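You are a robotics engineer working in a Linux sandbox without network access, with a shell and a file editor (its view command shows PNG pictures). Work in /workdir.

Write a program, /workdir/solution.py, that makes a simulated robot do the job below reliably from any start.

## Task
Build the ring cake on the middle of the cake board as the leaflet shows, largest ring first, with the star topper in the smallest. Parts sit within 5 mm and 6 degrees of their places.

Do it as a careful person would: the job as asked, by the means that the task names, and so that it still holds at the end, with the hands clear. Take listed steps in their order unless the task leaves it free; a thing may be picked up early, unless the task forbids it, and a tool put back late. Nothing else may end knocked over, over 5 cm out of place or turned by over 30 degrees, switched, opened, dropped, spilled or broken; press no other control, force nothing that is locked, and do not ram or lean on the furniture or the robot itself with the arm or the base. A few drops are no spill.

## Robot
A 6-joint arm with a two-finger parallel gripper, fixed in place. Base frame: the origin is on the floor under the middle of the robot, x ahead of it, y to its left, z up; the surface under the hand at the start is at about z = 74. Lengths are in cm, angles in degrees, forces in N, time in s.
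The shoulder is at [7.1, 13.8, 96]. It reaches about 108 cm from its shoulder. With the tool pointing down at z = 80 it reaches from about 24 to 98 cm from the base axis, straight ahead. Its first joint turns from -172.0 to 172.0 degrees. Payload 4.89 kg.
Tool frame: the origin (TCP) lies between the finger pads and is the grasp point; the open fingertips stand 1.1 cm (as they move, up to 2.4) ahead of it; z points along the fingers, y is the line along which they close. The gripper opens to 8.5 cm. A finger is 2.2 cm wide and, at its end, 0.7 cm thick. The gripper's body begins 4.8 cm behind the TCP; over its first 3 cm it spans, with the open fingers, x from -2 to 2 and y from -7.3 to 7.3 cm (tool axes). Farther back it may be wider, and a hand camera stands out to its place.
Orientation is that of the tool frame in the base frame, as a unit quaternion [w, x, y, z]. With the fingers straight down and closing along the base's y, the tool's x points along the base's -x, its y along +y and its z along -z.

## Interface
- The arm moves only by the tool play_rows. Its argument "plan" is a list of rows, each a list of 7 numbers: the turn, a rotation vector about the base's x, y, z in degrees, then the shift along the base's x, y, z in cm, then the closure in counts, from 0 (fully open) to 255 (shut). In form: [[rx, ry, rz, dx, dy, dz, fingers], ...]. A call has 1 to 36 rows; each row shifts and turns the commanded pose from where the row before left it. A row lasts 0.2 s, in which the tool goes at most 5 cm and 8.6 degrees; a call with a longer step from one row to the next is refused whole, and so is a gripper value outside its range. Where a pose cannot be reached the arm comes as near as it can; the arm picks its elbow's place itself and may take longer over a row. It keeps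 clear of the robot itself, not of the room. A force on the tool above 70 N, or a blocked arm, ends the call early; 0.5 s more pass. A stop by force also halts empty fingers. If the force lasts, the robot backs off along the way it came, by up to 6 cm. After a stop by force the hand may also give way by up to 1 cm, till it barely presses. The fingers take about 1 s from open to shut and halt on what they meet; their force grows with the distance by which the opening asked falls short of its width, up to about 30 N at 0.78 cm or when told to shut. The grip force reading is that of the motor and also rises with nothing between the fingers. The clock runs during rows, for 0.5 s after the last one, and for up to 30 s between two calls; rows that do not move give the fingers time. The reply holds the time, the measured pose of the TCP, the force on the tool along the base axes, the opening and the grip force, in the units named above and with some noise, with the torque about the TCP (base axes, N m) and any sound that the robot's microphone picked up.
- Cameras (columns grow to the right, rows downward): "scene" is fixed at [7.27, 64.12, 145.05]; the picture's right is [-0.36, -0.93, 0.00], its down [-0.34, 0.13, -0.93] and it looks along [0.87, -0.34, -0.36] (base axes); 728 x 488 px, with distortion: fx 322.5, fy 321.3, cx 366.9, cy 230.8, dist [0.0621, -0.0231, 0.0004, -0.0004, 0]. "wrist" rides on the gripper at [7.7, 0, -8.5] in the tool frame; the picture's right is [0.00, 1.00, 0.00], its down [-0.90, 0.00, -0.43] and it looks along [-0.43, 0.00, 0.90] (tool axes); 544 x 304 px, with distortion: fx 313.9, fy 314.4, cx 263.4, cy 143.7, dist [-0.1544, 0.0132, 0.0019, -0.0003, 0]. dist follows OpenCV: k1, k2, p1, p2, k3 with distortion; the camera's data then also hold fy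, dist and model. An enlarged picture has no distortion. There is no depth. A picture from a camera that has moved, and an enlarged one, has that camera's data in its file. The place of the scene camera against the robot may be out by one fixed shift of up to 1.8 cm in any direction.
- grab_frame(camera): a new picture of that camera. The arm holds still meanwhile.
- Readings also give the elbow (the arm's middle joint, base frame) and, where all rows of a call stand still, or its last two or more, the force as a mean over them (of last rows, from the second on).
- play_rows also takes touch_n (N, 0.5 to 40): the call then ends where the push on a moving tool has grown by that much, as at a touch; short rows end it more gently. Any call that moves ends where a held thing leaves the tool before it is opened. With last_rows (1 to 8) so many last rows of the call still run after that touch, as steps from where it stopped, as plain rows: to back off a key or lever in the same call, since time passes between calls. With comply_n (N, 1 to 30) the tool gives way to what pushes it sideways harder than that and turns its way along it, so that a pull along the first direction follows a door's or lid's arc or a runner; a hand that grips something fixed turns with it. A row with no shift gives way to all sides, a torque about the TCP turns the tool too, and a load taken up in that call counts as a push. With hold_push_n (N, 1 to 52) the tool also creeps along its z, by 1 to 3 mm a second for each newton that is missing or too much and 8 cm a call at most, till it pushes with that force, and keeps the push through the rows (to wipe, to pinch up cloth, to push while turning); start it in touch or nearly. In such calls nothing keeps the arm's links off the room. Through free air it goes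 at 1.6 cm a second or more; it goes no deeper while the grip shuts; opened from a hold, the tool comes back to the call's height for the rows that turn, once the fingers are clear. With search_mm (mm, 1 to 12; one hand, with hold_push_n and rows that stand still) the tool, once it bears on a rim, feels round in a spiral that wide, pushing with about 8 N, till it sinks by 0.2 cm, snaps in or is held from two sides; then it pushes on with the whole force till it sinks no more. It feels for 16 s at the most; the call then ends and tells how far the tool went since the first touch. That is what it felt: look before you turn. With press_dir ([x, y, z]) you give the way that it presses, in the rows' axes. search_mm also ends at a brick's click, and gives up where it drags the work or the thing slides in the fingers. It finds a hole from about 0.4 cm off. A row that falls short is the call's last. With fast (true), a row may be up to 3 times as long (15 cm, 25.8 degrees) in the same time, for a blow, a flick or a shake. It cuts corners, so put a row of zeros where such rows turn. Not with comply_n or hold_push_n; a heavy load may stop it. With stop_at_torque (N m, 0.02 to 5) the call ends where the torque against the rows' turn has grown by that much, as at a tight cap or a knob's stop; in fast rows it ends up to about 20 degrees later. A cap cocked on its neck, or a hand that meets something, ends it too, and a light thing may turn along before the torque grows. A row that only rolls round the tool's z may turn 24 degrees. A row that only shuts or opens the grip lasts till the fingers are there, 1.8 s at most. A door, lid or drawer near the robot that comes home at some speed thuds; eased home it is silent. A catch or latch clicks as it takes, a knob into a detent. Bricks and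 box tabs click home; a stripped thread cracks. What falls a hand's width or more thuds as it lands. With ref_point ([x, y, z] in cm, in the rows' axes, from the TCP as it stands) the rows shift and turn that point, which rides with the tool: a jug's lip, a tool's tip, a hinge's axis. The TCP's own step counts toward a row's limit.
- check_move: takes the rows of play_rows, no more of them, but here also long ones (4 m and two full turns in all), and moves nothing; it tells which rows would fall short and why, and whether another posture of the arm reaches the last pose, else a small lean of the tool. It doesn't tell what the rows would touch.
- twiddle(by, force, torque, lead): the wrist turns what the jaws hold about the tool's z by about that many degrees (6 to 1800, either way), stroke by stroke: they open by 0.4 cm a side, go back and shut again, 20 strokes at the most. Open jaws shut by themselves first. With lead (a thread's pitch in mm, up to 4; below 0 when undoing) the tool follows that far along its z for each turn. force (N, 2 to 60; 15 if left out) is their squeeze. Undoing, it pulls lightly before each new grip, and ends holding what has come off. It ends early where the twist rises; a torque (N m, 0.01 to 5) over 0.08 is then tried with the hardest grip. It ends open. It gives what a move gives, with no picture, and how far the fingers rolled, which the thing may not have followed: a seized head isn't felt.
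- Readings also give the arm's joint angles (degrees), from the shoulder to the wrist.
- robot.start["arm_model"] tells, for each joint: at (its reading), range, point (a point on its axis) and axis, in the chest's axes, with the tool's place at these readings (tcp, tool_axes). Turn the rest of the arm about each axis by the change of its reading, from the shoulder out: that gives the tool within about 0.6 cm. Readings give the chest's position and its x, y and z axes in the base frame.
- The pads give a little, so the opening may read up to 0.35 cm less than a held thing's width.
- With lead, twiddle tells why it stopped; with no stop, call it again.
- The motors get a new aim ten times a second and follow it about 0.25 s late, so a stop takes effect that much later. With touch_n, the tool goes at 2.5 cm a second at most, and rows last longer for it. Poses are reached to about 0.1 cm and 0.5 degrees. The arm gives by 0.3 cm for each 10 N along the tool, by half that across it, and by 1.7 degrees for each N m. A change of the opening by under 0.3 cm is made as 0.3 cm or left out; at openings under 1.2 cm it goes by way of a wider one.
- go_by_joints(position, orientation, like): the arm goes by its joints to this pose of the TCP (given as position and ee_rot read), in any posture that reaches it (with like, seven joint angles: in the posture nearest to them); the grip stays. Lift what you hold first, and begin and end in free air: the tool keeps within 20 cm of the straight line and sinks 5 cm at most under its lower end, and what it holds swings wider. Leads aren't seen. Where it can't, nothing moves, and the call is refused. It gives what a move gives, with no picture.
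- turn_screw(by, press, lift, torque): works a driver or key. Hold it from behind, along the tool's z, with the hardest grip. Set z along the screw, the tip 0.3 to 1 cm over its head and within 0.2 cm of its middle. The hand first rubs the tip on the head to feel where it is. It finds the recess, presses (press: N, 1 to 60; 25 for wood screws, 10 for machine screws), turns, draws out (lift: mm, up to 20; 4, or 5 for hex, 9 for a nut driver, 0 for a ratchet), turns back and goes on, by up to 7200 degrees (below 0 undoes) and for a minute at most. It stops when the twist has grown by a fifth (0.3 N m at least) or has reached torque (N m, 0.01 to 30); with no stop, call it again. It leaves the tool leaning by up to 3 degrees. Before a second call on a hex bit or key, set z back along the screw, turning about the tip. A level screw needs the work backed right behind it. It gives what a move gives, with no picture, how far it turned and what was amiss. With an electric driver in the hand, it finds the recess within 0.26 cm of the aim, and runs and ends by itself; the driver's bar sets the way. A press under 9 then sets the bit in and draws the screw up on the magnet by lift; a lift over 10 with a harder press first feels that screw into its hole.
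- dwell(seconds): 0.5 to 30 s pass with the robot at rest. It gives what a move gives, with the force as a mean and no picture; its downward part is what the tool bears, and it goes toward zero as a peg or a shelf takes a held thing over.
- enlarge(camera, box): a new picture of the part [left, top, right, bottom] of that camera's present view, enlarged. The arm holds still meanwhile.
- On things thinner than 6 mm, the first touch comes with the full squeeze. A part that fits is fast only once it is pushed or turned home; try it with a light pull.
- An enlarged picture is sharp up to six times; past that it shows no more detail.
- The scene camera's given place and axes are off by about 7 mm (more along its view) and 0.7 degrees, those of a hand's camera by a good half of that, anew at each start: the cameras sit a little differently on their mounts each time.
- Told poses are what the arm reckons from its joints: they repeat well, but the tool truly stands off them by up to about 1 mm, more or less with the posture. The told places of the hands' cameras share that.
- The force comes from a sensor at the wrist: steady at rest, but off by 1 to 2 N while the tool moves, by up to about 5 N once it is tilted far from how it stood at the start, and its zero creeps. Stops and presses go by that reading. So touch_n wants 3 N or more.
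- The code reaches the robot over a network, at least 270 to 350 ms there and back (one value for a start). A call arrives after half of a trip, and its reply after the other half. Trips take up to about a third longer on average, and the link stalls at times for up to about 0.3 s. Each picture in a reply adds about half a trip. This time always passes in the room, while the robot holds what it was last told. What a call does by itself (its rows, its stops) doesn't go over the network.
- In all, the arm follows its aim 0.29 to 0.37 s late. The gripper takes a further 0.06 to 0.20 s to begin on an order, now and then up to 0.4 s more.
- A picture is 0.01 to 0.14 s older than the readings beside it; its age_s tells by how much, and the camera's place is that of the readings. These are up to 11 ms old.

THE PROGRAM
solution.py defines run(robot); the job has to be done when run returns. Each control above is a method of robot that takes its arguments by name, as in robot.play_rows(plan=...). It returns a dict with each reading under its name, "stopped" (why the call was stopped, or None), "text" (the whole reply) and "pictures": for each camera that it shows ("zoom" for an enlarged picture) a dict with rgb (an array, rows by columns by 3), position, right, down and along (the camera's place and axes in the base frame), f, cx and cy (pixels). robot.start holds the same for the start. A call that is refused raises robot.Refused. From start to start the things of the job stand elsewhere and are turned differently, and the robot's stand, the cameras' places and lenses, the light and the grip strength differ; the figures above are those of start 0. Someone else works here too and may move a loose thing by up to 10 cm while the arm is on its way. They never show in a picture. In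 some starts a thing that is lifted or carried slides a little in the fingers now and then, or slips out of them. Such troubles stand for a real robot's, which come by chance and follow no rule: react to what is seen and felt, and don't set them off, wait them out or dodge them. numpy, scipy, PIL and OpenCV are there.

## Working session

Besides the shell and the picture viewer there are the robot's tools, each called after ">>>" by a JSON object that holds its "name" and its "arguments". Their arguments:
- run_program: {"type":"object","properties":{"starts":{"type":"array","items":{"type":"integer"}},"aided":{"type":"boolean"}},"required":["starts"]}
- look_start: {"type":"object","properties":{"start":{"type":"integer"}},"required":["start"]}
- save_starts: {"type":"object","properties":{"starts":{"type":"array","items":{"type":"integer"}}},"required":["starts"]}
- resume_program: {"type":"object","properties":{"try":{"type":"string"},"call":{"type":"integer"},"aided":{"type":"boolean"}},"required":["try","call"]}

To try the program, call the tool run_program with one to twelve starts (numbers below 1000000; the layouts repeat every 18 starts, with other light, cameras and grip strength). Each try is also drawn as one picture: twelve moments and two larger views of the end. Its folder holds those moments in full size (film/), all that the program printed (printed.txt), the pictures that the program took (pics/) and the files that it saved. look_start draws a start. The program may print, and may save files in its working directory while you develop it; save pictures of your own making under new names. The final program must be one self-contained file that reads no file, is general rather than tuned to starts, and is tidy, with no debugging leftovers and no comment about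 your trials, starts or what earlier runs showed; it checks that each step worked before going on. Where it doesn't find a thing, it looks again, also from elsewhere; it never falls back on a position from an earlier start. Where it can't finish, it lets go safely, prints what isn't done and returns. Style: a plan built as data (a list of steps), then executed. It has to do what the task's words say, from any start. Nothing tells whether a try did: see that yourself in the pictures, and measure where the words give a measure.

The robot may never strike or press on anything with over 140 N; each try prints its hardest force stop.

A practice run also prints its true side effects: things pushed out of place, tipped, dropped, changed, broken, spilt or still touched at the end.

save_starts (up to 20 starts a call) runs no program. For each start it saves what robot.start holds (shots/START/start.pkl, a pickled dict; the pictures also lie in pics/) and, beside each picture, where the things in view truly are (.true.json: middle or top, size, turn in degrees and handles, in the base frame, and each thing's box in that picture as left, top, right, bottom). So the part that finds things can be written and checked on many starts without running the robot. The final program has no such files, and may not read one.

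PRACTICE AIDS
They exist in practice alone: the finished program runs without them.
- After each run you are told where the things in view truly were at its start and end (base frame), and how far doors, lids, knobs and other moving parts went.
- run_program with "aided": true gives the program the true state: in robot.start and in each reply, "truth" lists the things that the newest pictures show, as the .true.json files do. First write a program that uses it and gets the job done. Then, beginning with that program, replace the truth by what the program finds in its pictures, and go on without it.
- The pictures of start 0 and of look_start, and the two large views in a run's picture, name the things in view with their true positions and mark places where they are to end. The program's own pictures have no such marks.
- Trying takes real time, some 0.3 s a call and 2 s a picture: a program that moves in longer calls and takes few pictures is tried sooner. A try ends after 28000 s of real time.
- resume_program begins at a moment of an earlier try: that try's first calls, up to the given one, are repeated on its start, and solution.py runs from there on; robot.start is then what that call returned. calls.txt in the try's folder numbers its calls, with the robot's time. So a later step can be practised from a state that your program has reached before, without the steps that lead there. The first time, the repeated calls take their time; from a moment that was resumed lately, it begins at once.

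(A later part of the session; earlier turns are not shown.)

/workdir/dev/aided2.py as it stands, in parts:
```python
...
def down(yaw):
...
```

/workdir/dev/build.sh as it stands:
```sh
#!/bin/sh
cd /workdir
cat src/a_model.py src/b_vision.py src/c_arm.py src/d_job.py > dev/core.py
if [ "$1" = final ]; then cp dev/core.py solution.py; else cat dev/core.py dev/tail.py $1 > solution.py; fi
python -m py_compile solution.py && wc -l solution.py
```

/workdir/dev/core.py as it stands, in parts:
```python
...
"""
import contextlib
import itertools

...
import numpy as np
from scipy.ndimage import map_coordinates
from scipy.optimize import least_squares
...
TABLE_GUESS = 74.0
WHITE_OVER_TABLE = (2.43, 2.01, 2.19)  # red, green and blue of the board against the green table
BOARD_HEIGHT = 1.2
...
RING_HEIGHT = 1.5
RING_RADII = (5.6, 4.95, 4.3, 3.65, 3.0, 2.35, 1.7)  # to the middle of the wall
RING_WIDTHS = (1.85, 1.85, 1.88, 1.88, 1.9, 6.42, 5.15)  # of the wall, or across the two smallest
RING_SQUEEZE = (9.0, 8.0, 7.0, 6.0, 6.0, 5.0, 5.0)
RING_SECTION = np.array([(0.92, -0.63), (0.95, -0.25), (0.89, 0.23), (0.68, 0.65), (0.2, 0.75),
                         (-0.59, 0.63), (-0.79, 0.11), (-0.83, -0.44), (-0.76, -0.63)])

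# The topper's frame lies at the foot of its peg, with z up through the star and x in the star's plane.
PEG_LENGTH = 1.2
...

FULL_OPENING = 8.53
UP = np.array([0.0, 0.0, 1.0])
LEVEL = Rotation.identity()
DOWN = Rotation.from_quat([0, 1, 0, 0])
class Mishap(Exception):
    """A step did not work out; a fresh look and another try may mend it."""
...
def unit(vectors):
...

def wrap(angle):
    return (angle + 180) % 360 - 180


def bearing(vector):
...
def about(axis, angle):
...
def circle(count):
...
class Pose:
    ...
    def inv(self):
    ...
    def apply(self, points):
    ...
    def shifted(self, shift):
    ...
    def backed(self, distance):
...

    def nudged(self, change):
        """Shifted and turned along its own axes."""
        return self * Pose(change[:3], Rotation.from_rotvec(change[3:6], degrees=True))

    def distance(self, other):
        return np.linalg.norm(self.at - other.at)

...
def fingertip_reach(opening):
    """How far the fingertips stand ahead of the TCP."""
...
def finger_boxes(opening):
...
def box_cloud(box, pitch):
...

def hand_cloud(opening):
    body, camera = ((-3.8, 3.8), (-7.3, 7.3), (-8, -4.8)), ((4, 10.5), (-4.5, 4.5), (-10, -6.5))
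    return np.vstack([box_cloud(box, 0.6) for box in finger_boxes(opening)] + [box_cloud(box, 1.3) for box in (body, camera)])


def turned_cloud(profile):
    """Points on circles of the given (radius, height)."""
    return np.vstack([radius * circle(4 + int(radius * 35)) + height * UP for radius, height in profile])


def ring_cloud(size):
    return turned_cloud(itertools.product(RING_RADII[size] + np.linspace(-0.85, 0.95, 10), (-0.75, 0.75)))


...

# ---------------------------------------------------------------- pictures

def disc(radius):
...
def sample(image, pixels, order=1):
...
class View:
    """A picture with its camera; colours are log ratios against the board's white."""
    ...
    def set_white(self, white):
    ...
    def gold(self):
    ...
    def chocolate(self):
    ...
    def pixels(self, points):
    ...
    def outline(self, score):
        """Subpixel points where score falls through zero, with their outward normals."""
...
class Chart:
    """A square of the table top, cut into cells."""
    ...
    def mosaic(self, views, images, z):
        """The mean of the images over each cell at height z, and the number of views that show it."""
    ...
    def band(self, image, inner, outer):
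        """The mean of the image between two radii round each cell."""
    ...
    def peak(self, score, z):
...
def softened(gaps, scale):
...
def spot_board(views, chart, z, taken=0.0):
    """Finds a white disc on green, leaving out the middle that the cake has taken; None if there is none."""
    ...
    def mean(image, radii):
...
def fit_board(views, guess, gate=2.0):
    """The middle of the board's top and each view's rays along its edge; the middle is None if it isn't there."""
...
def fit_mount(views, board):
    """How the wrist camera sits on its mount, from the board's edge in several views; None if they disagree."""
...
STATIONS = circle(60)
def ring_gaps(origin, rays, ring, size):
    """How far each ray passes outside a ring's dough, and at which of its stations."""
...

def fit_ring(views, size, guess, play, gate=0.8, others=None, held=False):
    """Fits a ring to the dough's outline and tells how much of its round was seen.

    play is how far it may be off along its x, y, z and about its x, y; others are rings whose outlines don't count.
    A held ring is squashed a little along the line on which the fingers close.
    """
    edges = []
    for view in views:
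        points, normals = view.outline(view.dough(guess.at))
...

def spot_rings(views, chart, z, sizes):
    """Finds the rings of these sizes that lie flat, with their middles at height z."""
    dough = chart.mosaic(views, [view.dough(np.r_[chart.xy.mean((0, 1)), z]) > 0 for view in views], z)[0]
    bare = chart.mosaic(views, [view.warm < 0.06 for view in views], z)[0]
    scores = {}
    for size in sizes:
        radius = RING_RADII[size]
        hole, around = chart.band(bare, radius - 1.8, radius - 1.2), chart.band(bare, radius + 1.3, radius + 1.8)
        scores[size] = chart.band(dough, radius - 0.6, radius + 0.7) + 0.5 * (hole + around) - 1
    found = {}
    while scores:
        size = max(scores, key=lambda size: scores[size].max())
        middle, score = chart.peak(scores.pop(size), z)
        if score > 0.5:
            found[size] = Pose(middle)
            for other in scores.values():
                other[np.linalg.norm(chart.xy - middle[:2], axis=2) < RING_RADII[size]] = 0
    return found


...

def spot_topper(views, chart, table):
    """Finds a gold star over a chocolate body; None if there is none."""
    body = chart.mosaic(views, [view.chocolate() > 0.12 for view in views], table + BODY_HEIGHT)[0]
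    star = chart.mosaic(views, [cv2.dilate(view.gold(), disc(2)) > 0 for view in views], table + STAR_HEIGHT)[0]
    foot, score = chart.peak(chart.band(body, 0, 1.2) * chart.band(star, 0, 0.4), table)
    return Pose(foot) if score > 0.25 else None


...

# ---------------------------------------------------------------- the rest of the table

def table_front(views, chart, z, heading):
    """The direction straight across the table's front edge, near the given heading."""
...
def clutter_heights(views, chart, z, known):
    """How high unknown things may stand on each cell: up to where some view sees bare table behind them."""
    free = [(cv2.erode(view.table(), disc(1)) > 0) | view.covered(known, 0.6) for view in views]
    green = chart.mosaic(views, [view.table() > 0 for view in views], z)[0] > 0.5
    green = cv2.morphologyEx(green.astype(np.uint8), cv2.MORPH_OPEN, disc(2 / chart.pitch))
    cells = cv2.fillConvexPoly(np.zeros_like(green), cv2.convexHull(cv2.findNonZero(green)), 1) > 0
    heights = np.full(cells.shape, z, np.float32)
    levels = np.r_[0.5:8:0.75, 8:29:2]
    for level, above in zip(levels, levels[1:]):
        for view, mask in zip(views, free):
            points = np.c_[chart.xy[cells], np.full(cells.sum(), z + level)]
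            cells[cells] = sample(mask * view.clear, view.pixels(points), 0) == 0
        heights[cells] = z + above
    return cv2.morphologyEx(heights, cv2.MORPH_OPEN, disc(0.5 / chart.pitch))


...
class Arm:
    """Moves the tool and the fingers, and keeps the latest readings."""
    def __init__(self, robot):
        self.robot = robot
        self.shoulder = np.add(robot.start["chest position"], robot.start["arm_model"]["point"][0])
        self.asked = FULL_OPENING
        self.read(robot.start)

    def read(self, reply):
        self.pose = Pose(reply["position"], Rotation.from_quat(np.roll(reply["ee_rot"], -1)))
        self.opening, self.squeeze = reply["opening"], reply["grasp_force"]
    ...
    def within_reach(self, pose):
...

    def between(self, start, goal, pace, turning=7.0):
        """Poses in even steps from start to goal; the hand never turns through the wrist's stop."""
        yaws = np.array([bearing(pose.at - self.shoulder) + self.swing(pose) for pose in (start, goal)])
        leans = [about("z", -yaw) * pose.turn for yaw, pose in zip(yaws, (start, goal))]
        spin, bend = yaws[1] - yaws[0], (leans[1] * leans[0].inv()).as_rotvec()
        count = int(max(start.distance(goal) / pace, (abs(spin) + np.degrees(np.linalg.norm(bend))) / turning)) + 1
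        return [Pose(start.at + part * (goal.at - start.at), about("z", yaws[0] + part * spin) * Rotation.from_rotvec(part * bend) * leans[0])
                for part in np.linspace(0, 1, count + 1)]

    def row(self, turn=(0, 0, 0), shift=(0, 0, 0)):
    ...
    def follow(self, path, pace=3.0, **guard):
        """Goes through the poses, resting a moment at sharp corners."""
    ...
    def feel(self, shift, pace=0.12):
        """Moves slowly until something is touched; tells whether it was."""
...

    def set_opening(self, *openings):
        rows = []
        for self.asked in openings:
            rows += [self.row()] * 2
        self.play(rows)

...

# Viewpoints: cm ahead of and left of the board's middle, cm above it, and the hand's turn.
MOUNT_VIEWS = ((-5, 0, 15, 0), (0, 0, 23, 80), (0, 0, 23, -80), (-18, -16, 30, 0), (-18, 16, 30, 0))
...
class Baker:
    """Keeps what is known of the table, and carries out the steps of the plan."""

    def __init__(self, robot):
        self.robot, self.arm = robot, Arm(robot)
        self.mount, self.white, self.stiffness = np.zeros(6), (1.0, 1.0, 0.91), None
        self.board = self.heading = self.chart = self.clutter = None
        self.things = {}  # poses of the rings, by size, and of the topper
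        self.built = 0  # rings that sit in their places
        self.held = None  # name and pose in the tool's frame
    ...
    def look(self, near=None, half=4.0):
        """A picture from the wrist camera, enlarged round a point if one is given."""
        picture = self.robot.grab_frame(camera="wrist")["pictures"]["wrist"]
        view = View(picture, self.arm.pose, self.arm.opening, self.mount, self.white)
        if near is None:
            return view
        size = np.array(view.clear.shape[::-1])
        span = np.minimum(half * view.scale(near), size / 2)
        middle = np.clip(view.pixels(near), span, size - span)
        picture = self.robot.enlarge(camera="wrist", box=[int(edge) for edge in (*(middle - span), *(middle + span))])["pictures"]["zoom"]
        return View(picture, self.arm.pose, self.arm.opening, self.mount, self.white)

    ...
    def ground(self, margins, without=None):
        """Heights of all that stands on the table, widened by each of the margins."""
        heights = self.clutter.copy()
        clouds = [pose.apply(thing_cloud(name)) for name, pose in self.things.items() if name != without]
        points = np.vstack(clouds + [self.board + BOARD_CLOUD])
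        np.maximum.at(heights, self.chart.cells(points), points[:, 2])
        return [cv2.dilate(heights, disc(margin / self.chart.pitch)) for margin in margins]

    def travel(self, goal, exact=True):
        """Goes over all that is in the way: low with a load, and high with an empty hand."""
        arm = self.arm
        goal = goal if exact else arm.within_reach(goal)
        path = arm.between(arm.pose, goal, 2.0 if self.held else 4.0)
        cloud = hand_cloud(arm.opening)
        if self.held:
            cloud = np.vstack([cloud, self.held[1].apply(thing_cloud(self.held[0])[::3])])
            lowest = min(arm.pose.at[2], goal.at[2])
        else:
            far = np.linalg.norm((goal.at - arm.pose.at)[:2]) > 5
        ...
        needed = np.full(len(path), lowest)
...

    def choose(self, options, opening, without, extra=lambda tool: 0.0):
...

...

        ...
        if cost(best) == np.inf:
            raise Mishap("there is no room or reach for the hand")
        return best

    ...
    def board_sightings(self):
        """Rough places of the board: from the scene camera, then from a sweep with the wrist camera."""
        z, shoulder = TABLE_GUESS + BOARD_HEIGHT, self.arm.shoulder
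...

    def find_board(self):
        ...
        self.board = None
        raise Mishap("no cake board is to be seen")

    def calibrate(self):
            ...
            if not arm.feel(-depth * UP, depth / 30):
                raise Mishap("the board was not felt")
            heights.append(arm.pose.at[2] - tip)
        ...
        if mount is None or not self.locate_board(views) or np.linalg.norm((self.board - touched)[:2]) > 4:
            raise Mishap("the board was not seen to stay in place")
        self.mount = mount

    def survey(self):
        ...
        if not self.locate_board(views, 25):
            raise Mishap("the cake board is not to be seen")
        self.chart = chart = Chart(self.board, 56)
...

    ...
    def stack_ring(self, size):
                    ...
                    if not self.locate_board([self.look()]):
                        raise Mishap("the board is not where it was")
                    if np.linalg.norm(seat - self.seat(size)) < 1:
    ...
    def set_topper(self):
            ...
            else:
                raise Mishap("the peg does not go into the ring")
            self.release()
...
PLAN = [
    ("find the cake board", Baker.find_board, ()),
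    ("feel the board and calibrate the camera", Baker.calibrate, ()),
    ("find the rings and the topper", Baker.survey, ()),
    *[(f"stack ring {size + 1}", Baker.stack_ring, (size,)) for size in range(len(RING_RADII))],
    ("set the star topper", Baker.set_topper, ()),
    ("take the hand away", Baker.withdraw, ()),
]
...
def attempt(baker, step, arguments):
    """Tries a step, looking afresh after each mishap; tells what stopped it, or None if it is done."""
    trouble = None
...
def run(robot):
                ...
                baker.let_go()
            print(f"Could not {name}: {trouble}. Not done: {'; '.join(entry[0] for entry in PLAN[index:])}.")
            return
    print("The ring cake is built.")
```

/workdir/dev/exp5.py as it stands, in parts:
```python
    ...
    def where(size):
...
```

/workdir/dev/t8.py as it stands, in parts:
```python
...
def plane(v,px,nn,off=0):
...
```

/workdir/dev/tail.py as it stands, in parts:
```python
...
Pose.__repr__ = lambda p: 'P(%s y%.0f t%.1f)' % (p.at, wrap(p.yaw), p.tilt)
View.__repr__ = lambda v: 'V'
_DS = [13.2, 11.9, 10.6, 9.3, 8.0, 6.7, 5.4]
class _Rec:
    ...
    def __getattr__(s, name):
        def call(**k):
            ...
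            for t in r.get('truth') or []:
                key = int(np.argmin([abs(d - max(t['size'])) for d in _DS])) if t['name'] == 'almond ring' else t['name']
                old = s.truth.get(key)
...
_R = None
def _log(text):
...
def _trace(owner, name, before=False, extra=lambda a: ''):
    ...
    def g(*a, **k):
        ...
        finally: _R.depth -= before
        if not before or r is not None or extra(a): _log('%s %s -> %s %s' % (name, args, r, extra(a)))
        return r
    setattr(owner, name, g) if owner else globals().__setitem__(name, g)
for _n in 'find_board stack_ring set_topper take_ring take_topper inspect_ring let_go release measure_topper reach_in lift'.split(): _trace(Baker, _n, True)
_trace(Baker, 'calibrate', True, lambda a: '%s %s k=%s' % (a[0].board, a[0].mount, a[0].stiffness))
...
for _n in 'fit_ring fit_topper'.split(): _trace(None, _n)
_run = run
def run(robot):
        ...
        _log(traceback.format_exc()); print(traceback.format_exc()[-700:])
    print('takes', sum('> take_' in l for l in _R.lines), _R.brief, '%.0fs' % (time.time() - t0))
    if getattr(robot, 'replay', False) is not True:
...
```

View /workdir/runs/011_start0/film.png

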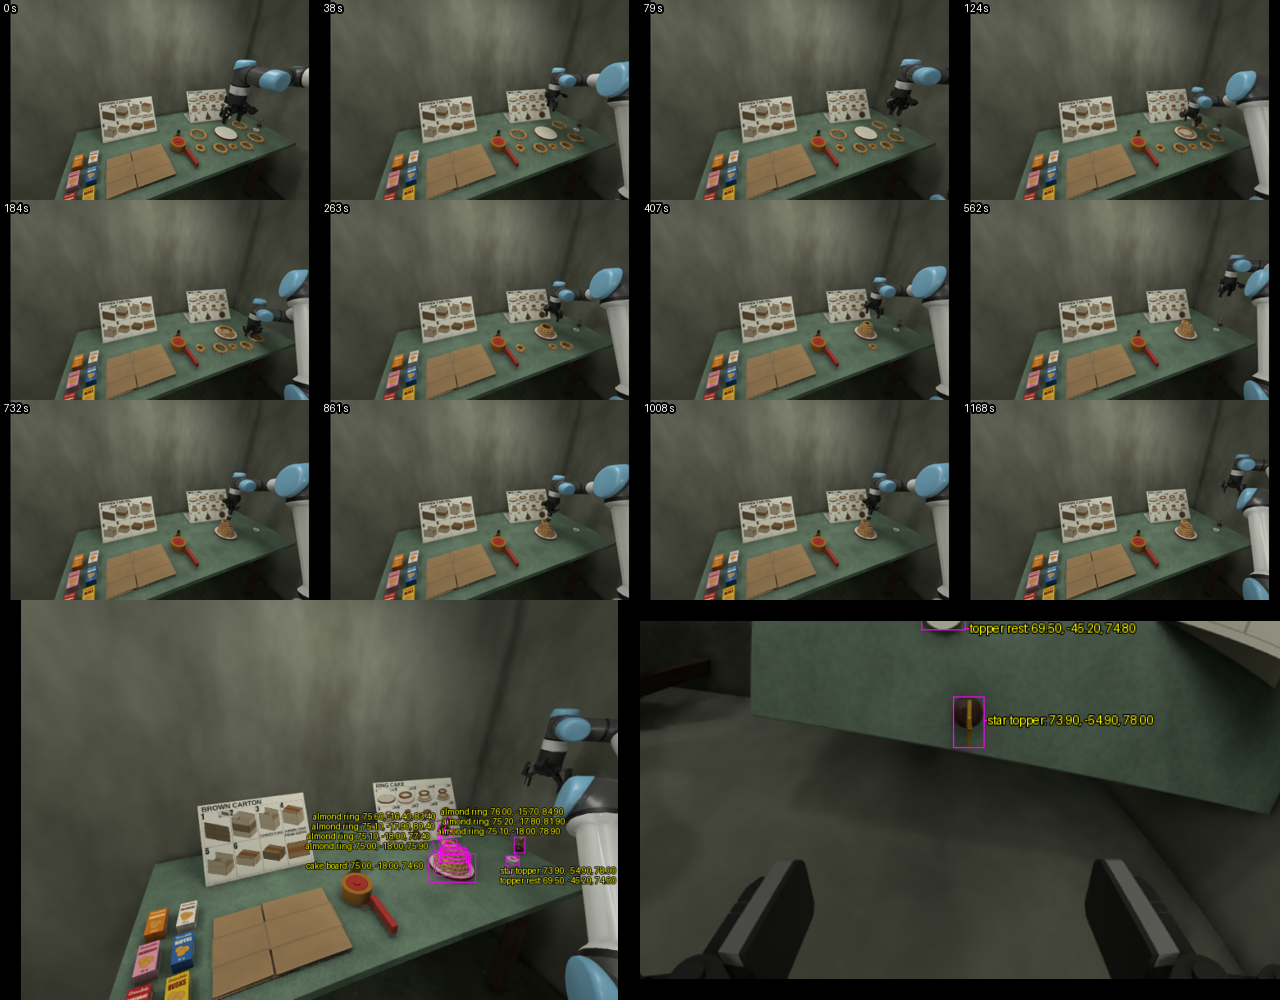

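```bash
cd /workdir && cp -r src dev/src_v1 && cp dev/core.py dev/core_v1.py && python - <<'EOF'
import re
a=open('src/a_model.py').read()
a=a.replace("import contextlib\n","import collections\nimport contextlib\n")
a=a.replace("from scipy.ndimage import","from numpy.lib.stride_tricks import sliding_window_view\nfrom scipy.ndimage import")
old=a[a.index("RING_WIDTHS ="):a.index("RING_SECTION =")]
a=a.replace(old,"")
old=a[a.index("# The topper's frame lies"):a.index("FULL_OPENING =")]
a=a.replace(old,'''# For each ring: the radius at which the jaws centre, its most width there, their opening, their squeeze, their most lean.
RING_GRIPS = ((5.6, 2.0, 3.6, 8, 20), (4.95, 2.0, 3.6, 7, 20), (4.3, 2.05, 3.6, 6, 20), (3.63, 2.05, 3.6, 5, 20),
              (2.93, 2.1, 3.2, 4, 20), (2.15, 2.3, 3.15, 3, 10), (0.0, 5.35, 6.8, 1, 20))

# Parts are numbered from the largest ring up, and their frames lie in their middles.
# The topper's z runs from its peg up through its star, and its x lies in the star's plane.
TOPPER = len(RING_RADII)
TOPPER_HEIGHT = 8.0
PEG_LENGTH = 1.2
BODY_PROFILE = ((1.6, -2.8), (1.6, -1.8), (0.87, -1.2))
BODY_MIDDLE = -2.1
STAR_MIDDLE = 1.7
STAR_RADII = (2.3, 1.05)
STAR_THICKNESS = 0.4

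''')
a=a.replace('''def wrap(angle):''','''def flat_length(vectors):
    return np.linalg.norm(vectors[..., :2], axis=-1)


def wrap(angle):''')
old=a[a.index("    def nudged(self"):a.index("    def distance(")]
a=a.replace(old,'''    def nudged(self, change, axes):
        """Shifted along, and turned about, the given axes."""
        shift, turn = axes.apply([change[:3], change[3:6]])
        return Pose(self.at + shift, Rotation.from_rotvec(turn, degrees=True) * self.turn)

''')
old=a[a.index("def hand_cloud"):a.index("def turned_cloud")]
a=a.replace(old,'''def hand_cloud(opening):
    body, camera, wrist = ((-3.8, 3.8), (-7.3, 7.3), (-8, -4.8)), ((4, 10.5), (-4.5, 4.5), (-10, -6.5)), ((-5, 5), (-5, 5), (-29, -9))
    boxes = [(box, 0.6) for box in finger_boxes(opening)] + [(body, 1.3), (camera, 1.3), (wrist, 3.0)]
    return np.vstack([box_cloud(*box) for box in boxes])


''')
a=a[:a.index("def ring_cloud")]+'''def ring_cloud(radius):
    return turned_cloud(itertools.product(radius + np.linspace(-0.85, 0.95, 10), (-0.75, 0.75)))


def topper_cloud():
    heights, radii = (-3, -2.8, 0, 2.5, 4), (0.7, 1.6, 1.6, 2.3, 0.3)
    return turned_cloud((r, z) for z in np.arange(-4, 4.1, 0.25) for r in np.arange(np.interp(z, heights, radii), 0, -0.4))


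def star_pieces():
    """The star and its stem as convex pieces."""
    corners = circle(10)[:, [1, 2, 0]] * np.tile(STAR_RADII, 5)[:, None] + STAR_MIDDLE * UP
    faces = np.array([[0, -0.5, 0], [0, 0.5, 0]]) * STAR_THICKNESS
    points = [np.vstack([corners[[i - 5, i - 1, i, i + 1]] + face for face in faces]) for i in range(0, 10, 2)]
    return np.array(points + [np.vstack([0.16 * circle(4) + height * UP for height in (BODY_PROFILE[-1][1], STAR_MIDDLE)])])


BOARD_CLOUD = turned_cloud(itertools.product(np.arange(0, 8.55, 0.17), (-BOARD_HEIGHT, 0)))
CLOUDS = [ring_cloud(radius) for radius in RING_RADII] + [topper_cloud()]
SPANS = [flat_length(cloud).max() for cloud in CLOUDS]
HALF_HEIGHTS = [cloud[:, 2].max() for cloud in CLOUDS]
BODY_PIECES = np.array([np.vstack([radius * circle(32) + height * UP for radius, height in BODY_PROFILE])])
STAR_PIECES = star_pieces()

'''
open('src/a_model.py','w').write(a)

b=open('src/b_vision.py').read()
old=b[b.index("def fit_ring("):b.index("def spot_rings")]
b=b.replace(old,'''def fit_ring(views, size, others, guess, play, axes, gate, squashed):
    """Fits a ring to the dough's outline, leaving out that of the other rings; tells how much of its round was seen.

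    A held ring is squashed a little along the line on which the fingers close.
    """
    edges = []
    for view in views:
        points, normals = view.outline(view.dough(guess.at))
        rays, outside = (view.rays(points + step * view.scale(guess.at) * normals) @ view.axes.T for step in (0, 0.1))
        keep = np.linalg.norm(np.cross(rays, guess.at - view.origin), axis=1) < RING_RADII[size] + 1.5 + gate
        for other_size, other in others.items():
            keep[keep] = abs(ring_gaps(view.origin, rays[keep], other, other_size)[0]) > 0.12
        stride = 1 + keep.sum() * len(views) // 1000
        edges.append((view, rays[keep][::stride], outside[keep][::stride]))

    def gaps(q, view, rays):
        across = view.tool.turn.apply([0, 1, 0])
        unsquash = np.eye(3) + squashed * (0.03 + q[7]) * np.outer(across, across)
        origin = view.tool.at + unsquash @ (view.origin - view.tool.at)
        lengths, stations = ring_gaps(origin, unit(rays @ unsquash), guess.nudged(q, axes), size)
        return lengths - q[6], stations

    def residuals(q):
        lengths = np.concatenate([gaps(q, *edge)[0] for edge in chosen])
        return np.r_[softened(lengths, reach / 3) * 137 / len(lengths) ** 0.5, q / (*play[:5], 0.1, 0.05, 0.03)]

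    q = np.zeros(8)
    for reach in (gate, gate / 2, 0.25, 0.15):
        chosen = []
        for view, rays, outside in edges:
            gap = gaps(q, view, rays)[0]
            chosen.append((view, rays[(abs(gap) < reach) & (gaps(q, view, outside)[0] - gap > 0.06)]))
        if sum(len(rays) for _, rays in chosen) < 25:
            return guess, 0.0
        q = least_squares(residuals, q, x_scale=[1, 1, 1, 10, 10, 1, 1, 0.2], max_nfev=12, ftol=1e-3).x
    arcs = {arc for edge in chosen for gap, stations in [gaps(q, *edge)] for arc in stations[abs(gap) < 0.1] // 2}
    return guess.nudged(q, axes), 2 * len(arcs) / len(STATIONS)


''')
b=b.replace("other[np.linalg.norm(chart.xy - middle[:2], axis=2) < RING_RADII[size]] = 0","other[flat_length(chart.xy - middle[:2]) < RING_RADII[size]] = 0")
old=b[b.index("def spot_topper("):b.index("# ---------------------------------------------------------------- the rest of the table")]
b=b.replace(old,'''def spot_topper(views, chart, z):
    """Finds a gold star over a chocolate body, with the middle at height z; None if there is none."""
    body = chart.mosaic(views, [view.chocolate() > 0.12 for view in views], z + BODY_MIDDLE)[0]
    star = chart.mosaic(views, [cv2.dilate(view.gold(), disc(2)) > 0 for view in views], z + STAR_MIDDLE)[0]
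    middle, score = chart.peak(chart.band(body, 0, 1.2) * chart.band(star, 0, 0.4), z)
    return middle if score > 0.25 else None


def fit_topper(views, guess, play, axes, gate):
    """Fits the topper to the outlines of its body and its star; tells how much of them it explains."""
    directions = circle(32)[:, :2].T
    edges = []
    for view in views:
        for score, pieces in ((view.chocolate(), BODY_PIECES), (view.gold(), STAR_PIECES)):
            middle = guess.apply(pieces[0].mean(0))
            scale = view.scale(middle)
            points, normals = view.outline(cv2.morphologyEx(score, cv2.MORPH_OPEN, disc(0.05 * scale)))
            keep = np.linalg.norm(points - view.pixels(middle), axis=1) < (2.8 + gate) * scale
            if pieces is BODY_PIECES:
                keep &= sample(cv2.dilate(view.gold(), disc(0.15 * scale)), points) < 0
            keep = np.flatnonzero(keep)[::1 + keep.sum() // 300]
            edges.append((view, pieces, scale, points[keep] @ directions, normals[keep] @ directions))

    def gaps(q, view, pieces, scale, reaches, facings):
        """How far each point lies outside the pieces, and which way the nearest side faces."""
        corners = view.pixels(guess.nudged(q, axes).apply(pieces.reshape(-1, 3)))
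        beyond = (reaches[:, None] - (corners @ directions).reshape(*pieces.shape[:2], -1).max(1)) / scale
        beyond = beyond[np.arange(len(beyond)), beyond.max(2).argmin(1)]
        return beyond.max(1), beyond.argmax(1)

    def matched(q, edge, reach):
        gap, side = gaps(q, *edge)
        good = (abs(gap) < reach) & (edge[4][np.arange(len(side)), side] > (0.85 if edge[1] is BODY_PIECES else 0))
        return (*edge[:3], edge[3][good], edge[4][good])

    def residuals(q):
        lengths = np.concatenate([gaps(q, *edge)[0] for edge in chosen])
        return np.r_[softened(lengths, reach / 3) * 100 / len(lengths) ** 0.5, q / play]

    q = np.zeros(6)
    for reach in (gate, gate / 2, 0.25, 0.15):
        chosen = [matched(q, edge, reach) for edge in edges]
        if sum(len(edge[3]) for edge in chosen) < 25:
            return guess, 0.0
        q = least_squares(residuals, q, x_scale=[1, 1, 1, 10, 10, 20], max_nfev=15, ftol=1e-3).x
    chosen = [matched(q, edge, 0.12) for edge in edges]
    body = np.mean([len(set(gaps(q, *edge)[1])) / 32 for edge in chosen[::2]])
    star = sum(len(edge[3]) for edge in chosen[1::2]) / (25 + sum(len(edge[3]) for edge in edges[1::2]))
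    return guess.nudged(q, axes), np.sqrt(body * star)


# ---------------------------------------------------------------- finding a part that lies in any way

def tumbles(tilts, rolls):
    return [about("z", yaw) * about("x", tilt) * about("z", roll)
            for tilt in tilts for yaw in range(0, 360, 20 if tilt else 360) for roll in rolls]


def ring_marks(views, size, place, known):
    """Points of a ring, with images that favour dough which no known thing accounts for."""
    images = []
    for view in views:
        dough = cv2.erode(view.dough(place), disc(0.3 * view.scale(place))) > 0
        images.append(np.where(dough, ~view.covered(known, 0.2), -2.0))
    return [(RING_RADII[size] * circle(20), images)]


def topper_marks(views, place):
    """Points of the topper's body and of its star, with images of their colours."""
    body = 0.8 * circle(5) + BODY_MIDDLE * UP
    star = 1.3 * circle(5)[:, [1, 2, 0]] + STAR_MIDDLE * UP
    return [(body, [view.chocolate() > 0.08 for view in views]),
            (star, [cv2.dilate(view.gold(), disc(0.15 * view.scale(place))) > 0 for view in views])]


def spot_tumbled(views, marks, turns, chart, z):
    """The few poses over the chart, from height z up, in which the marks fall best on their images."""
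    cells = np.stack([np.dstack([chart.xy, np.full(chart.xy.shape[:2], height)]) for height in np.arange(z, z + 18, chart.pitch)], 2)
    margin, spaces = int(6 / chart.pitch), []
    for points, images in marks:
        space = np.mean([sample(image * view.clear, view.pixels(cells)) for view, image in zip(views, images)], 0)
        spaces.append((points, sliding_window_view(np.pad(space, margin, constant_values=-1), space.shape)))
    found = []
    for turn in turns:
        score = sum(space[tuple(step)] for points, space in spaces for step in np.round(turn.apply(points) / chart.pitch).astype(int) + margin)
        found.append((score.max(), Pose(cells.reshape(-1, 3)[score.argmax()], turn)))
    return [pose for _, pose in sorted(found, key=lambda entry: -entry[0])[:5]]


''')
b=b.replace('''    """How high unknown things may stand on each cell: up to where some view sees bare table behind them."""''',
'''    """How high unknown things may stand on each cell: up to where some view sees bare table behind them; 0 off the table."""''')
b=b.replace("heights = np.full(cells.shape, z, np.float32)","heights = np.float32(z * cells)")
open('src/b_vision.py','w').write(b)

c=open('src/c_arm.py').read()
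c=c.replace('''        self.asked = FULL_OPENING
        self.read(robot.start)
''','''        self.asked = FULL_OPENING
        self.read(robot.start)
        camera = robot.start["pictures"]["wrist"]
        self.camera_at, self.camera_along = self.pose.inv().apply(camera["position"]), self.pose.turn.inv().apply(camera["along"])
''')
c=c.replace('''    def between(self''','''    def strain(self, pose):
        """How ill a pose suits the arm; infinite if it is out of the question."""
        swing, slack = abs(self.swing(pose)), min(self.slack(pose), self.slack(pose.backed(3.0)), self.slack(pose.shifted(3.0 * UP)))
        sideways = abs(pose.axis @ np.cross(UP, unit(pose.at - self.shoulder)))
        if swing > 145 or slack < 0.8 or sideways > 0.8:
            return np.inf
        return (swing / 100) ** 2 + pose.tilt / 5 + max(0, 3 - slack) / 2

    def viewpoint(self, point, turn, slope, distance):
        """The pose in which the wrist camera looks down on a point at that slope, turned that far from the arm's way."""
        lean = slope - np.degrees(np.arcsin(self.camera_along[2]))
        tool = Pose(point, about("z", bearing(point - self.shoulder) + turn) * DOWN * about("y", lean))
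        return tool * Pose(-self.camera_at - distance * self.camera_along)

    def between(self''')
c=c[:c.index("    def set_opening(")]+'''    def set_opening(self, opening):
        self.asked = min(opening, FULL_OPENING)
        for _ in range(2):
            reply = self.robot.play_rows(plan=[self.row()])
            self.read(reply)
            if not reply["stopped"]:
                return

    def pinch(self, width, force):
        """Creeps up on a soft thing of at most that width, and squeezes only once it is touched.

        The fingers can't move by less than a stroke, so each fine step is made as a stroke out and a longer one in.
        """
        aim = width
        while True:
            self.set_opening(aim + 0.36)
            self.set_opening(aim)
            if self.squeeze > 1.1:
                break
            aim -= 0.025 if self.squeeze > 0.4 else 0.05
            if aim < width - 0.8:
                raise Mishap("the fingers found nothing to hold")
        for _ in range(3):
            if self.squeeze < force:
                self.set_opening(self.asked - 0.31)

    def clamp(self):
        for opening in (2.0, 1.3, 0.0):
            self.set_opening(opening)

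    def holds(self):
        return self.squeeze > 0.4 and self.opening > 0.2

'''
open('src/c_arm.py','w').write(c)
EOF
cat > src/d_job.py <<'EOF'

# ---------------------------------------------------------------- the job

TIP_GAP = 0.17  # between the fingertips and what a part rests on

# Viewpoints: cm ahead of and left of the board's middle, cm above it, and the hand's turn.
MOUNT_VIEWS = ((-5, 0, 15, 0), (0, 0, 23, 80), (0, 0, 23, -80), (-18, -16, 30, 0), (-18, 16, 30, 0))
SURVEY_VIEWS = ((-22, 26, 31, 0), (-5, 26, 31, 0), (-5, 0, 31, 0), (-5, -26, 31, 0), (-22, -26, 31, 0), (-22, 0, 31, 0))
SURVEY_SHIFTS = ((0, 0, 0, 0), (-3, 7, 2, 15), (-3, -7, 2, -15), (3, 0, 6, 0), (-8, 0, 4, 0))
SEARCH_BEARINGS = (0, -30, -60, -90, 30, 60, 90)

# How far a fit may stray from its guess: along x, y and z, and about them.
RESTING = (1, 1, 0.03, 0.3, 0.3, 60)
FREE = (1, 1, 0.7, 10, 10, 60)
RING_IN_HAND = (0.5, 0.3, 0.3, 4, 4, 1)
TOPPER_IN_HAND = (1.0, 0.1, 1.0, 0.7, 3, 0.7)

Grip = collections.namedtuple("Grip", "tool width opening force")


def ring_grips(size):
    """Ways to hold a ring, with the tool's pose in the ring's frame: by its wall, or across it if it has no room for a finger."""
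    radius, width, opening, force, most = RING_GRIPS[size]
    for yaw, side, lean in itertools.product(range(0, 360, 15), {-radius, radius}, range(-most, most + 1, 10)):
        height = TIP_GAP - RING_HEIGHT / 2 + 1.1 * abs(np.sin(np.radians(lean)))
        tips = Pose(turn=about("z", yaw)) * Pose((0, side, height), DOWN * about("y", lean))
        yield Grip(tips.backed(fingertip_reach(width - 0.3)), width, opening, force)


def topper_grips():
    """Ways to hold the topper: from above by the faces of its star, or from the side by its body."""
    for yaw, lean in itertools.product((0, 180), (0, -15, 15, -30, 30)):
        tips = Pose((STAR_MIDDLE - 1.1) * UP, about("z", yaw) * DOWN * about("y", lean))
        yield Grip(tips.backed(fingertip_reach(STAR_THICKNESS)), STAR_THICKNESS, 5.5, None)
    radius, foot = BODY_PROFILE[0]
    for yaw, side, lean in itertools.product(range(0, 360, 15), (-1, 1), (60, 75)):
        corner = Pose(turn=about("z", yaw)) * Pose((-0.3 * side, 0, foot + TIP_GAP), DOWN * about("y", side * lean))
        yield Grip((corner * Pose((1.1 * side, 0, 0))).backed(fingertip_reach(2 * radius)), 2 * radius + 0.25, 6.0, 8)


def turned_round(middle):
    return [Pose(middle, about("z", yaw)) for yaw in range(0, 360, 15)]


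def stand_off(part):
    """How far the hand keeps back from its grip on a part while it comes and goes."""
    return 5.0 if part == TOPPER else 3.0


class Baker:
    """Keeps what is known of the table, and carries out the steps of the plan."""

    def __init__(self, robot):
        self.robot, self.arm = robot, Arm(robot)
        self.mount, self.white = np.zeros(6), (1.0, 1.0, 0.91)
        self.board = self.heading = self.chart = self.clutter = None
        self.things = {}  # poses of the parts that are not in the hand
        self.traces = {}  # where parts were before they were missed
        self.held = None  # the part in the hand, and its pose in the tool's frame
        self.seatings = collections.Counter()
        self.failed_grasps = []
        self.survey_shifts = itertools.cycle(SURVEY_SHIFTS)

    # ------------------------------------------------------------ what is known

    @property
    def table(self):
        return TABLE_GUESS if self.board is None else self.board[2] - BOARD_HEIGHT

    def place(self, part):
        """Where a part's middle is to end."""
        return self.board + (part * RING_HEIGHT + HALF_HEIGHTS[part] - PEG_LENGTH * (part == TOPPER)) * UP

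    def seats(self, part):
        """The poses in which a part sits right; the topper follows the smallest ring, its star facing the table's front."""
        if part != TOPPER:
            return turned_round(self.place(part))
        middle = np.r_[self.things[TOPPER - 1].at[:2], self.place(TOPPER)[2]]
        return [Pose(middle, about("z", self.heading + side)) for side in (-90, 90)]

    def parking(self, part):
        """Poses on a roomy spot of the table near the hand."""
        chart = self.chart
        bare = abs(self.ground([0])[0] - self.table) < 0.1
        room = cv2.distanceTransform(bare.astype(np.uint8), cv2.DIST_L2, 5) * chart.pitch
        awkward = np.maximum(abs(flat_length(chart.xy - self.arm.shoulder[:2]) - 62) - 18, 0)
        score = np.minimum(room, SPANS[part] + 4.5) - awkward - 0.04 * flat_length(chart.xy - self.arm.pose.at[:2])
        return turned_round(chart.peak(score, self.table + HALF_HEIGHTS[part])[0])

    def on_cake(self, part):
        return part in self.things and flat_length(self.things[part].at - self.board) < 7.5 + SPANS[part]

    def seated(self, part):
        """Whether a part sits in its place; a ring that can still be put right has to sit closer."""
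        thing = self.things.get(part)
        if thing is None or thing.tilt > 4 or part == TOPPER and abs(wrap(2 * (thing.yaw - self.heading - 90))) > 9:
            return False
        free = part != TOPPER and not self.on_cake(part + 1)
        return np.linalg.norm(thing.at - self.place(part)) < (min(0.18 + 0.04 * self.seatings[part], 0.3) if free else 0.38)

    def blocker(self, part):
        """The topmost later part that lies on the cake or on this part; None if there is none."""
        def lies_on_it(other):
            apart = self.things[other].at - self.things[part].at
            return apart[2] > 0.3 and flat_length(apart) < SPANS[part] + SPANS[other] - 0.5

        later = [other for other in self.things if other > part and (self.on_cake(other) or part in self.things and lies_on_it(other))]
        return max(later, key=lambda other: self.things[other].at[2], default=None)

    def clouds(self, without=None):
        return [pose.apply(CLOUDS[part]) for part, pose in self.things.items() if part != without]

    def ground(self, margins, without=None):
        """Heights of all that stands on the table, widened by each of the margins."""
        heights = self.clutter.copy()
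        points = np.vstack(self.clouds(without) + [self.board + BOARD_CLOUD])
        np.maximum.at(heights, self.chart.cells(points), points[:, 2])
        return [cv2.dilate(heights, disc(margin / self.chart.pitch)) for margin in margins]

    def miss(self, part):
        self.traces[part] = self.things.pop(part).at

    # ------------------------------------------------------------ looking

    def look(self, near=None, half=0.0):
        """A picture from the wrist camera, enlarged round a point if one is given."""
        picture = self.robot.grab_frame(camera="wrist")["pictures"]["wrist"]
        view = View(picture, self.arm.pose, self.arm.opening, self.mount, self.white)
        if near is None:
            return view
        size = np.array(view.clear.shape[::-1])
        span = np.minimum(half * view.scale(near), size / 2)
        middle = np.clip(view.pixels(near), span, size - span)
        picture = self.robot.enlarge(camera="wrist", box=[int(edge) for edge in (*(middle - span), *(middle + span))])["pictures"]["zoom"]
        return View(picture, self.arm.pose, self.arm.opening, self.mount, self.white)

    def tour(self, viewpoints):
        views = []
        for ahead, left, above, turn in viewpoints:
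            self.travel(Pose(self.board, about("z", self.heading)) * Pose((ahead, left, above), about("z", turn) * DOWN), exact=False)
            views.append(self.look())
        return views

    def views_round(self, point, turns, slope, distance, half):
        """Enlarged pictures of a point from several sides."""
        self.arm.set_opening(FULL_OPENING)
        views = []
        for turn in sorted(turns, reverse=bool(self.arm.swing(self.arm.pose) > 0)):
            self.travel(self.arm.viewpoint(point, turn, slope, distance), exact=False)
            views.append(self.look(point, half))
        return views

    def locate_board(self, views, reach=14):
        """Brings the board's place up to date, with what lies on it; tells whether it was seen."""
        middle = fit_board(views, self.board)[0]
        if middle is None:
            rough = spot_board(views, Chart(self.board, reach + 11), self.board[2], 6.8 if self.things else 0.0)
            middle = None if rough is None else fit_board(views, rough)[0]
        if middle is None:
            return False
        if np.linalg.norm(middle - self.board) > 0.4:
            self.things.update({part: pose.shifted(middle - self.board) for part, pose in self.things.items() if self.on_cake(part)})
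        self.board = middle
        return True

    def check_board(self, view):
        """Makes sure that the board is still where it was, if the hand points down enough to see it."""
        was = self.board
        if self.arm.pose.tilt < 35 and not (self.locate_board([view]) and np.linalg.norm(self.board - was) < 0.4):
            raise Mishap("the board is not where it was")
        self.board = was

    def fit(self, part, views, guess, play, gate=0.8):
        """A part's pose near the guess, and how well it was seen; for a held part, play is along the tool's axes."""
        axes = self.arm.pose.turn if self.held else LEVEL
        if part == TOPPER:
            return fit_topper(views, guess, play, axes, gate)
        others = {other: pose for other, pose in self.things.items() if other not in (part, TOPPER)}
        return fit_ring(views, part, others, guess, play, axes, gate, squashed=bool(self.held))

    def measure(self, part, views, guesses, gate=0.8, covered=False):
        """The best fit of a part, which rests level unless it is seen to lean, and how well it was seen."""
        rests = [self.table + HALF_HEIGHTS[part]] + [self.place(part)[2] - below * RING_HEIGHT for below in range(part + 1)]
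        fits = []
        for guess in guesses:
            level = Pose((*guess.at[:2], min(rests, key=lambda z: abs(z - guess.at[2]))), about("z", guess.yaw))
            fits.append((*self.fit(part, views, level, RESTING, gate), 0.12))
            if not covered:
                fits.append((*self.fit(part, views, guess, FREE, gate), 0.0))
        return max(fits, key=lambda fit: fit[1] + fit[2])[:2]

    def search(self, part, place, turn):
        """Looks closely round a place for a part that may lie in any way."""
        place = np.r_[place[:2], self.table + 4]
        views = self.views_round(place, (turn - 60, turn, turn + 60), 52, 30, 14)
        if part == TOPPER:
            marks, turns = topper_marks(views, place), tumbles((0, 25, 55, 80, 100), (0, 45, 90, 135))
        else:
            marks, turns = ring_marks(views, part, place, self.clouds()), tumbles((0, 12, 25, 40, 55, 70), (0,))
        pose, seen = self.measure(part, views, spot_tumbled(views, marks, turns, Chart(place, 16, 0.4), self.table), 1.0)
        if seen >= 0.45:
            self.things[part] = pose

    def inspect_cake(self):
        """Measures the board and all that lies on it from two sides, from the top down."""
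        parts = sorted(filter(self.on_cake, self.things), key=lambda part: -self.things[part].at[2])
        if not parts:
            return
        height = self.things[parts[0]].at[2] + HALF_HEIGHTS[parts[0]] - self.board[2]
        views = self.views_round(self.board + 0.35 * height * UP, (-45, 45), 36, 25 + 0.2 * height, 10.5)
        if not self.locate_board(views):
            raise Mishap("the cake board is not to be seen")
        drift, covered = np.zeros(3), False
        for part in parts:
            was = self.things[part]
            pose, seen = self.measure(part, views, [was] + [was.shifted(drift)] * int(flat_length(drift) > 0.4), 1.0, covered)
            if seen >= (0.15 if covered else 0.35):
                self.things[part], drift, covered = pose, (pose.at - was.at) * (1, 1, 0), True
            elif not covered:
                self.miss(part)

    def measure_held(self):
        """Looks how the part sits in the fingers, in which it may have slid; tells whether it was seen."""
        self.check_hold()
        part, in_hand = self.held
        guess = self.arm.pose * in_hand
        if part == TOPPER:
            view, play = self.look(guess.at - UP, 5.0), TOPPER_IN_HAND
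            slides = [(side, 0, down) for down in (0, 1.2, 2.4) for side in (0, -1.2, 1.2)]
        else:
            view, play, slides = self.look(), RING_IN_HAND, [(0, 0, 0)]
        fits = [(*self.fit(part, [view], guess.shifted(self.arm.pose.turn.apply(slide)), play, 1.0), slide) for slide in slides]
        pose, seen, _ = max(fits, key=lambda fit: fit[1] - 0.03 * np.linalg.norm(fit[2]))
        if seen >= 0.45:
            self.held = part, self.arm.pose.inv() * pose
        return seen >= 0.45

    # ------------------------------------------------------------ moving about

    def travel(self, goal, exact=True):
        """Goes over all that is in the way: low with a load, and high with an empty hand.

        A goal that is not exact is raised clear of things and drawn within reach.
        """
        arm, pace = self.arm, 2.0 if self.held else 4.0
        goal = goal if exact else arm.within_reach(goal)
        path = arm.between(arm.pose, goal, pace)
        cloud = hand_cloud(arm.opening)
        if self.held:
            cloud = np.vstack([cloud, self.held[1].apply(CLOUDS[self.held[0]][::3])])
            lowest = min(arm.pose.at[2], goal.at[2])
        else:
            lowest = max(arm.pose.at[2], goal.at[2], self.table + 12.5 * (flat_length(goal.at - arm.pose.at) > 5))
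        needed = np.full(len(path), lowest)
        if self.clutter is not None:
            ground, = self.ground([1.6])
            for index, pose in enumerate(path):
                points = pose.apply(cloud)
                height = pose.at[2] + (ground[self.chart.cells(points)] - points[:, 2]).max() + 1.3
                needed[max(index - 1, 0):index + 2] = np.maximum(needed[max(index - 1, 0):index + 2], height)
            goal = goal if exact else arm.within_reach(goal.shifted(max(0, height - goal.at[2]) * UP))
        heights = np.minimum(np.maximum.accumulate(needed), np.maximum.accumulate(needed[::-1])[::-1])
        arm.follow([arm.within_reach(Pose((*pose.at[:2], z), pose.turn)) for pose, z in zip(path, heights)] + [goal], pace + 0.2)

    def crowding(self, opening, without):
        """A measure of how little room the hand has at a pose; infinite where it would touch something."""
        cloud, grounds = hand_cloud(opening), self.ground((0.25, 0.5, 0.75, 1.0, 1.5), without)

        def measure(tool):
            points = tool.apply(cloud)
            cells = self.chart.cells(points)
            room = sum((points[:, 2] > ground[cells] - 0.05).all() for ground in grounds)
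            return -room if room else np.inf

        return measure

    def choose_grip(self, part, seats):
        """The grip that suits the arm best and has the most room, of those with which the part can also be set down."""
        thing, grips = self.things[part], list(topper_grips() if part == TOPPER else ring_grips(part))
        crowding = {opening: self.crowding(opening, part) for opening in {grip.opening for grip in grips}}

        def cost(grip):
            tool = thing * grip.tool
            failures = sum(tool.distance(other) < 2 and (tool.turn * other.turn.inv()).magnitude() < 0.5 for other in self.failed_grasps)
            return self.arm.strain(tool) + crowding[grip.opening](tool) + 2.0 * failures

        for price, grip in sorted(((cost(grip), grip) for grip in grips), key=lambda entry: entry[0]):
            if price < np.inf and any(self.arm.strain(seat * grip.tool) + crowding[grip.opening](seat * grip.tool) < np.inf for seat in seats):
                return grip
        raise Mishap("there is no room or reach for the hand")

    def choose_seat(self, seats):
        """The seat into which the held part is most easily put."""
        crowding = self.crowding(self.arm.opening + 1.0, None)

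        def cost(seat):
            tool = self.tool_for(seat)
            return self.arm.strain(tool) + min(crowding(tool), 20) + abs(wrap(tool.yaw - self.arm.pose.yaw)) / 120

        best = min(seats, key=cost)
        if cost(best) == np.inf:
            raise Mishap("the place is out of reach")
        return best

    def tool_for(self, seat, above=0.0):
        return (seat * self.held[1].inv()).shifted(above * UP)

    # ------------------------------------------------------------ handling a part

    def check_hold(self):
        if not self.arm.holds():
            raise Mishap("the part slipped out of the fingers")

    def check_part(self, part, leeway):
        """Makes sure that the part before the fingers is still where it was, and refines its place."""
        thing = self.things[part]
        if self.on_cake(part):
            return self.check_board(self.look())
        pose, seen = self.fit(part, [self.look()], thing, RESTING)
        if seen < 0.4 or pose.distance(thing) > leeway:
            raise Mishap("the part is not where it was")
        self.things[part] = pose

    def take(self, part, seats, height):
        """Grips a part so that it can go into one of the seats, and lifts it by that height."""
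        arm, grip = self.arm, self.choose_grip(part, seats)
        arm.set_opening(grip.opening)
        self.travel((self.things[part] * grip.tool).backed(stand_off(part)))
        self.check_part(part, 0.8)
        grasp = self.things[part] * grip.tool
        arm.follow([grasp.backed(stand_off(part))])
        if arm.feel(grasp.at - arm.pose.at, 0.2) and arm.pose.distance(grasp) > 0.25:
            self.failed_grasps.append(grasp)
            raise Mishap("a finger touched something on its way in")
        self.check_part(part, 0.35)
        if grip.force:
            arm.pinch(grip.width, grip.force)
        else:
            arm.clamp()
        self.check_hold()
        in_hand = arm.pose.inv() * self.things.pop(part)
        in_hand.at[1] = grip.tool.inv().at[1]
        self.held = part, in_hand
        arm.shift(height * UP, 0.6)
        self.check_hold()

    def bring_near(self, part):
        """Carries the held part low to the side of the board, turned as it is to sit, and looks at it there."""
        middle = (self.arm.pose * self.held[1]).at
        beside = self.board + (10.5 + SPANS[part]) * unit((middle - self.board) * (1, 1, 0))
        self.travel(self.tool_for(Pose((*beside[:2], middle[2]), self.choose_seat(self.seats(part)).turn)), exact=False)
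        if not self.measure_held():
            raise Mishap("the part is not to be seen in the fingers")

    def lower(self, seat, above):
        """Lowers the held part onto a seat until it rests; tells whether it got down to it."""
        arm, tool = self.arm, self.tool_for(seat)
        for _ in range(2):
            if arm.pose.distance(tool.shifted(above * UP)) > 0.07:
                arm.follow([tool.shifted(above * UP)], 1.0)
        self.check_hold()
        for _ in range(2):
            arm.feel((tool.at[2] - 0.4 - arm.pose.at[2]) * UP, 0.1)
            if arm.pose.at[2] < tool.at[2] + 0.4:
                return True
        return False

    def release(self):
        part, in_hand = self.held
        self.things[part], self.held = self.arm.pose * in_hand, None
        self.arm.set_opening(self.arm.opening + (2.5 if part == TOPPER else 1.0))
        self.arm.shift(-stand_off(part) * self.arm.pose.axis)

    def park(self):
        """Sets the held part down on the table."""
        seat = self.choose_seat(self.parking(self.held[0]))
        self.travel(self.tool_for(seat, 3.0))
        self.measure_held()
        self.lower(seat, 3.0)
        self.release()

    def put_on_cake(self, part):
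        """Moves a part into its place, from the table or from where it sits amiss."""
        above = PEG_LENGTH + 1.8 if part == TOPPER else 1.3
        nearly = np.linalg.norm(self.things[part].at - self.place(part)) < 1.2
        self.take(part, self.seats(part), above if nearly else 2.5)
        if not nearly:
            self.bring_near(part)
        seat = self.choose_seat(self.seats(part))
        self.travel(self.tool_for(seat, above))
        self.check_board(self.look())
        if part == TOPPER and not self.measure_held():
            raise Mishap("the topper is not to be seen in the fingers")
        if not self.lower(seat, above) and part == TOPPER:
            raise Mishap("the peg does not go into the ring")
        self.release()
        self.seatings[part] += 1

    def let_go(self):
        """Sets down what is still held, and lifts the open hand clear."""
        arm = self.arm
        if self.held and arm.holds():
            self.park()
        elif self.held:
            self.traces[self.held[0]], self.held = (arm.pose * self.held[1]).at, None
        if arm.opening < 3 or arm.holds():
            arm.set_opening(arm.opening + 1.0)
        arm.shift(-2.0 * arm.pose.axis)
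        self.travel(Pose((*arm.pose.at[:2], self.table + 32), arm.pose.turn), exact=False)
        arm.set_opening(FULL_OPENING)

    # ------------------------------------------------------------ the steps

    def board_sightings(self):
        """Rough places of the board: from the scene camera, then from a sweep with the wrist camera."""
        z, shoulder = TABLE_GUESS + BOARD_HEIGHT, self.arm.shoulder
        chart = Chart(shoulder, 110, 0.5)
        yield spot_board([View(self.robot.start["pictures"]["scene"])], chart, z)
        for angle, radius in itertools.product(SEARCH_BEARINGS, (45, 68)):
            self.travel(Pose((*shoulder[:2], z), about("z", angle)) * Pose((radius, 0, 34), DOWN), exact=False)
            yield spot_board([self.look()], chart, z)
            yield spot_board([View(self.robot.grab_frame(camera="scene")["pictures"]["scene"])], chart, z)

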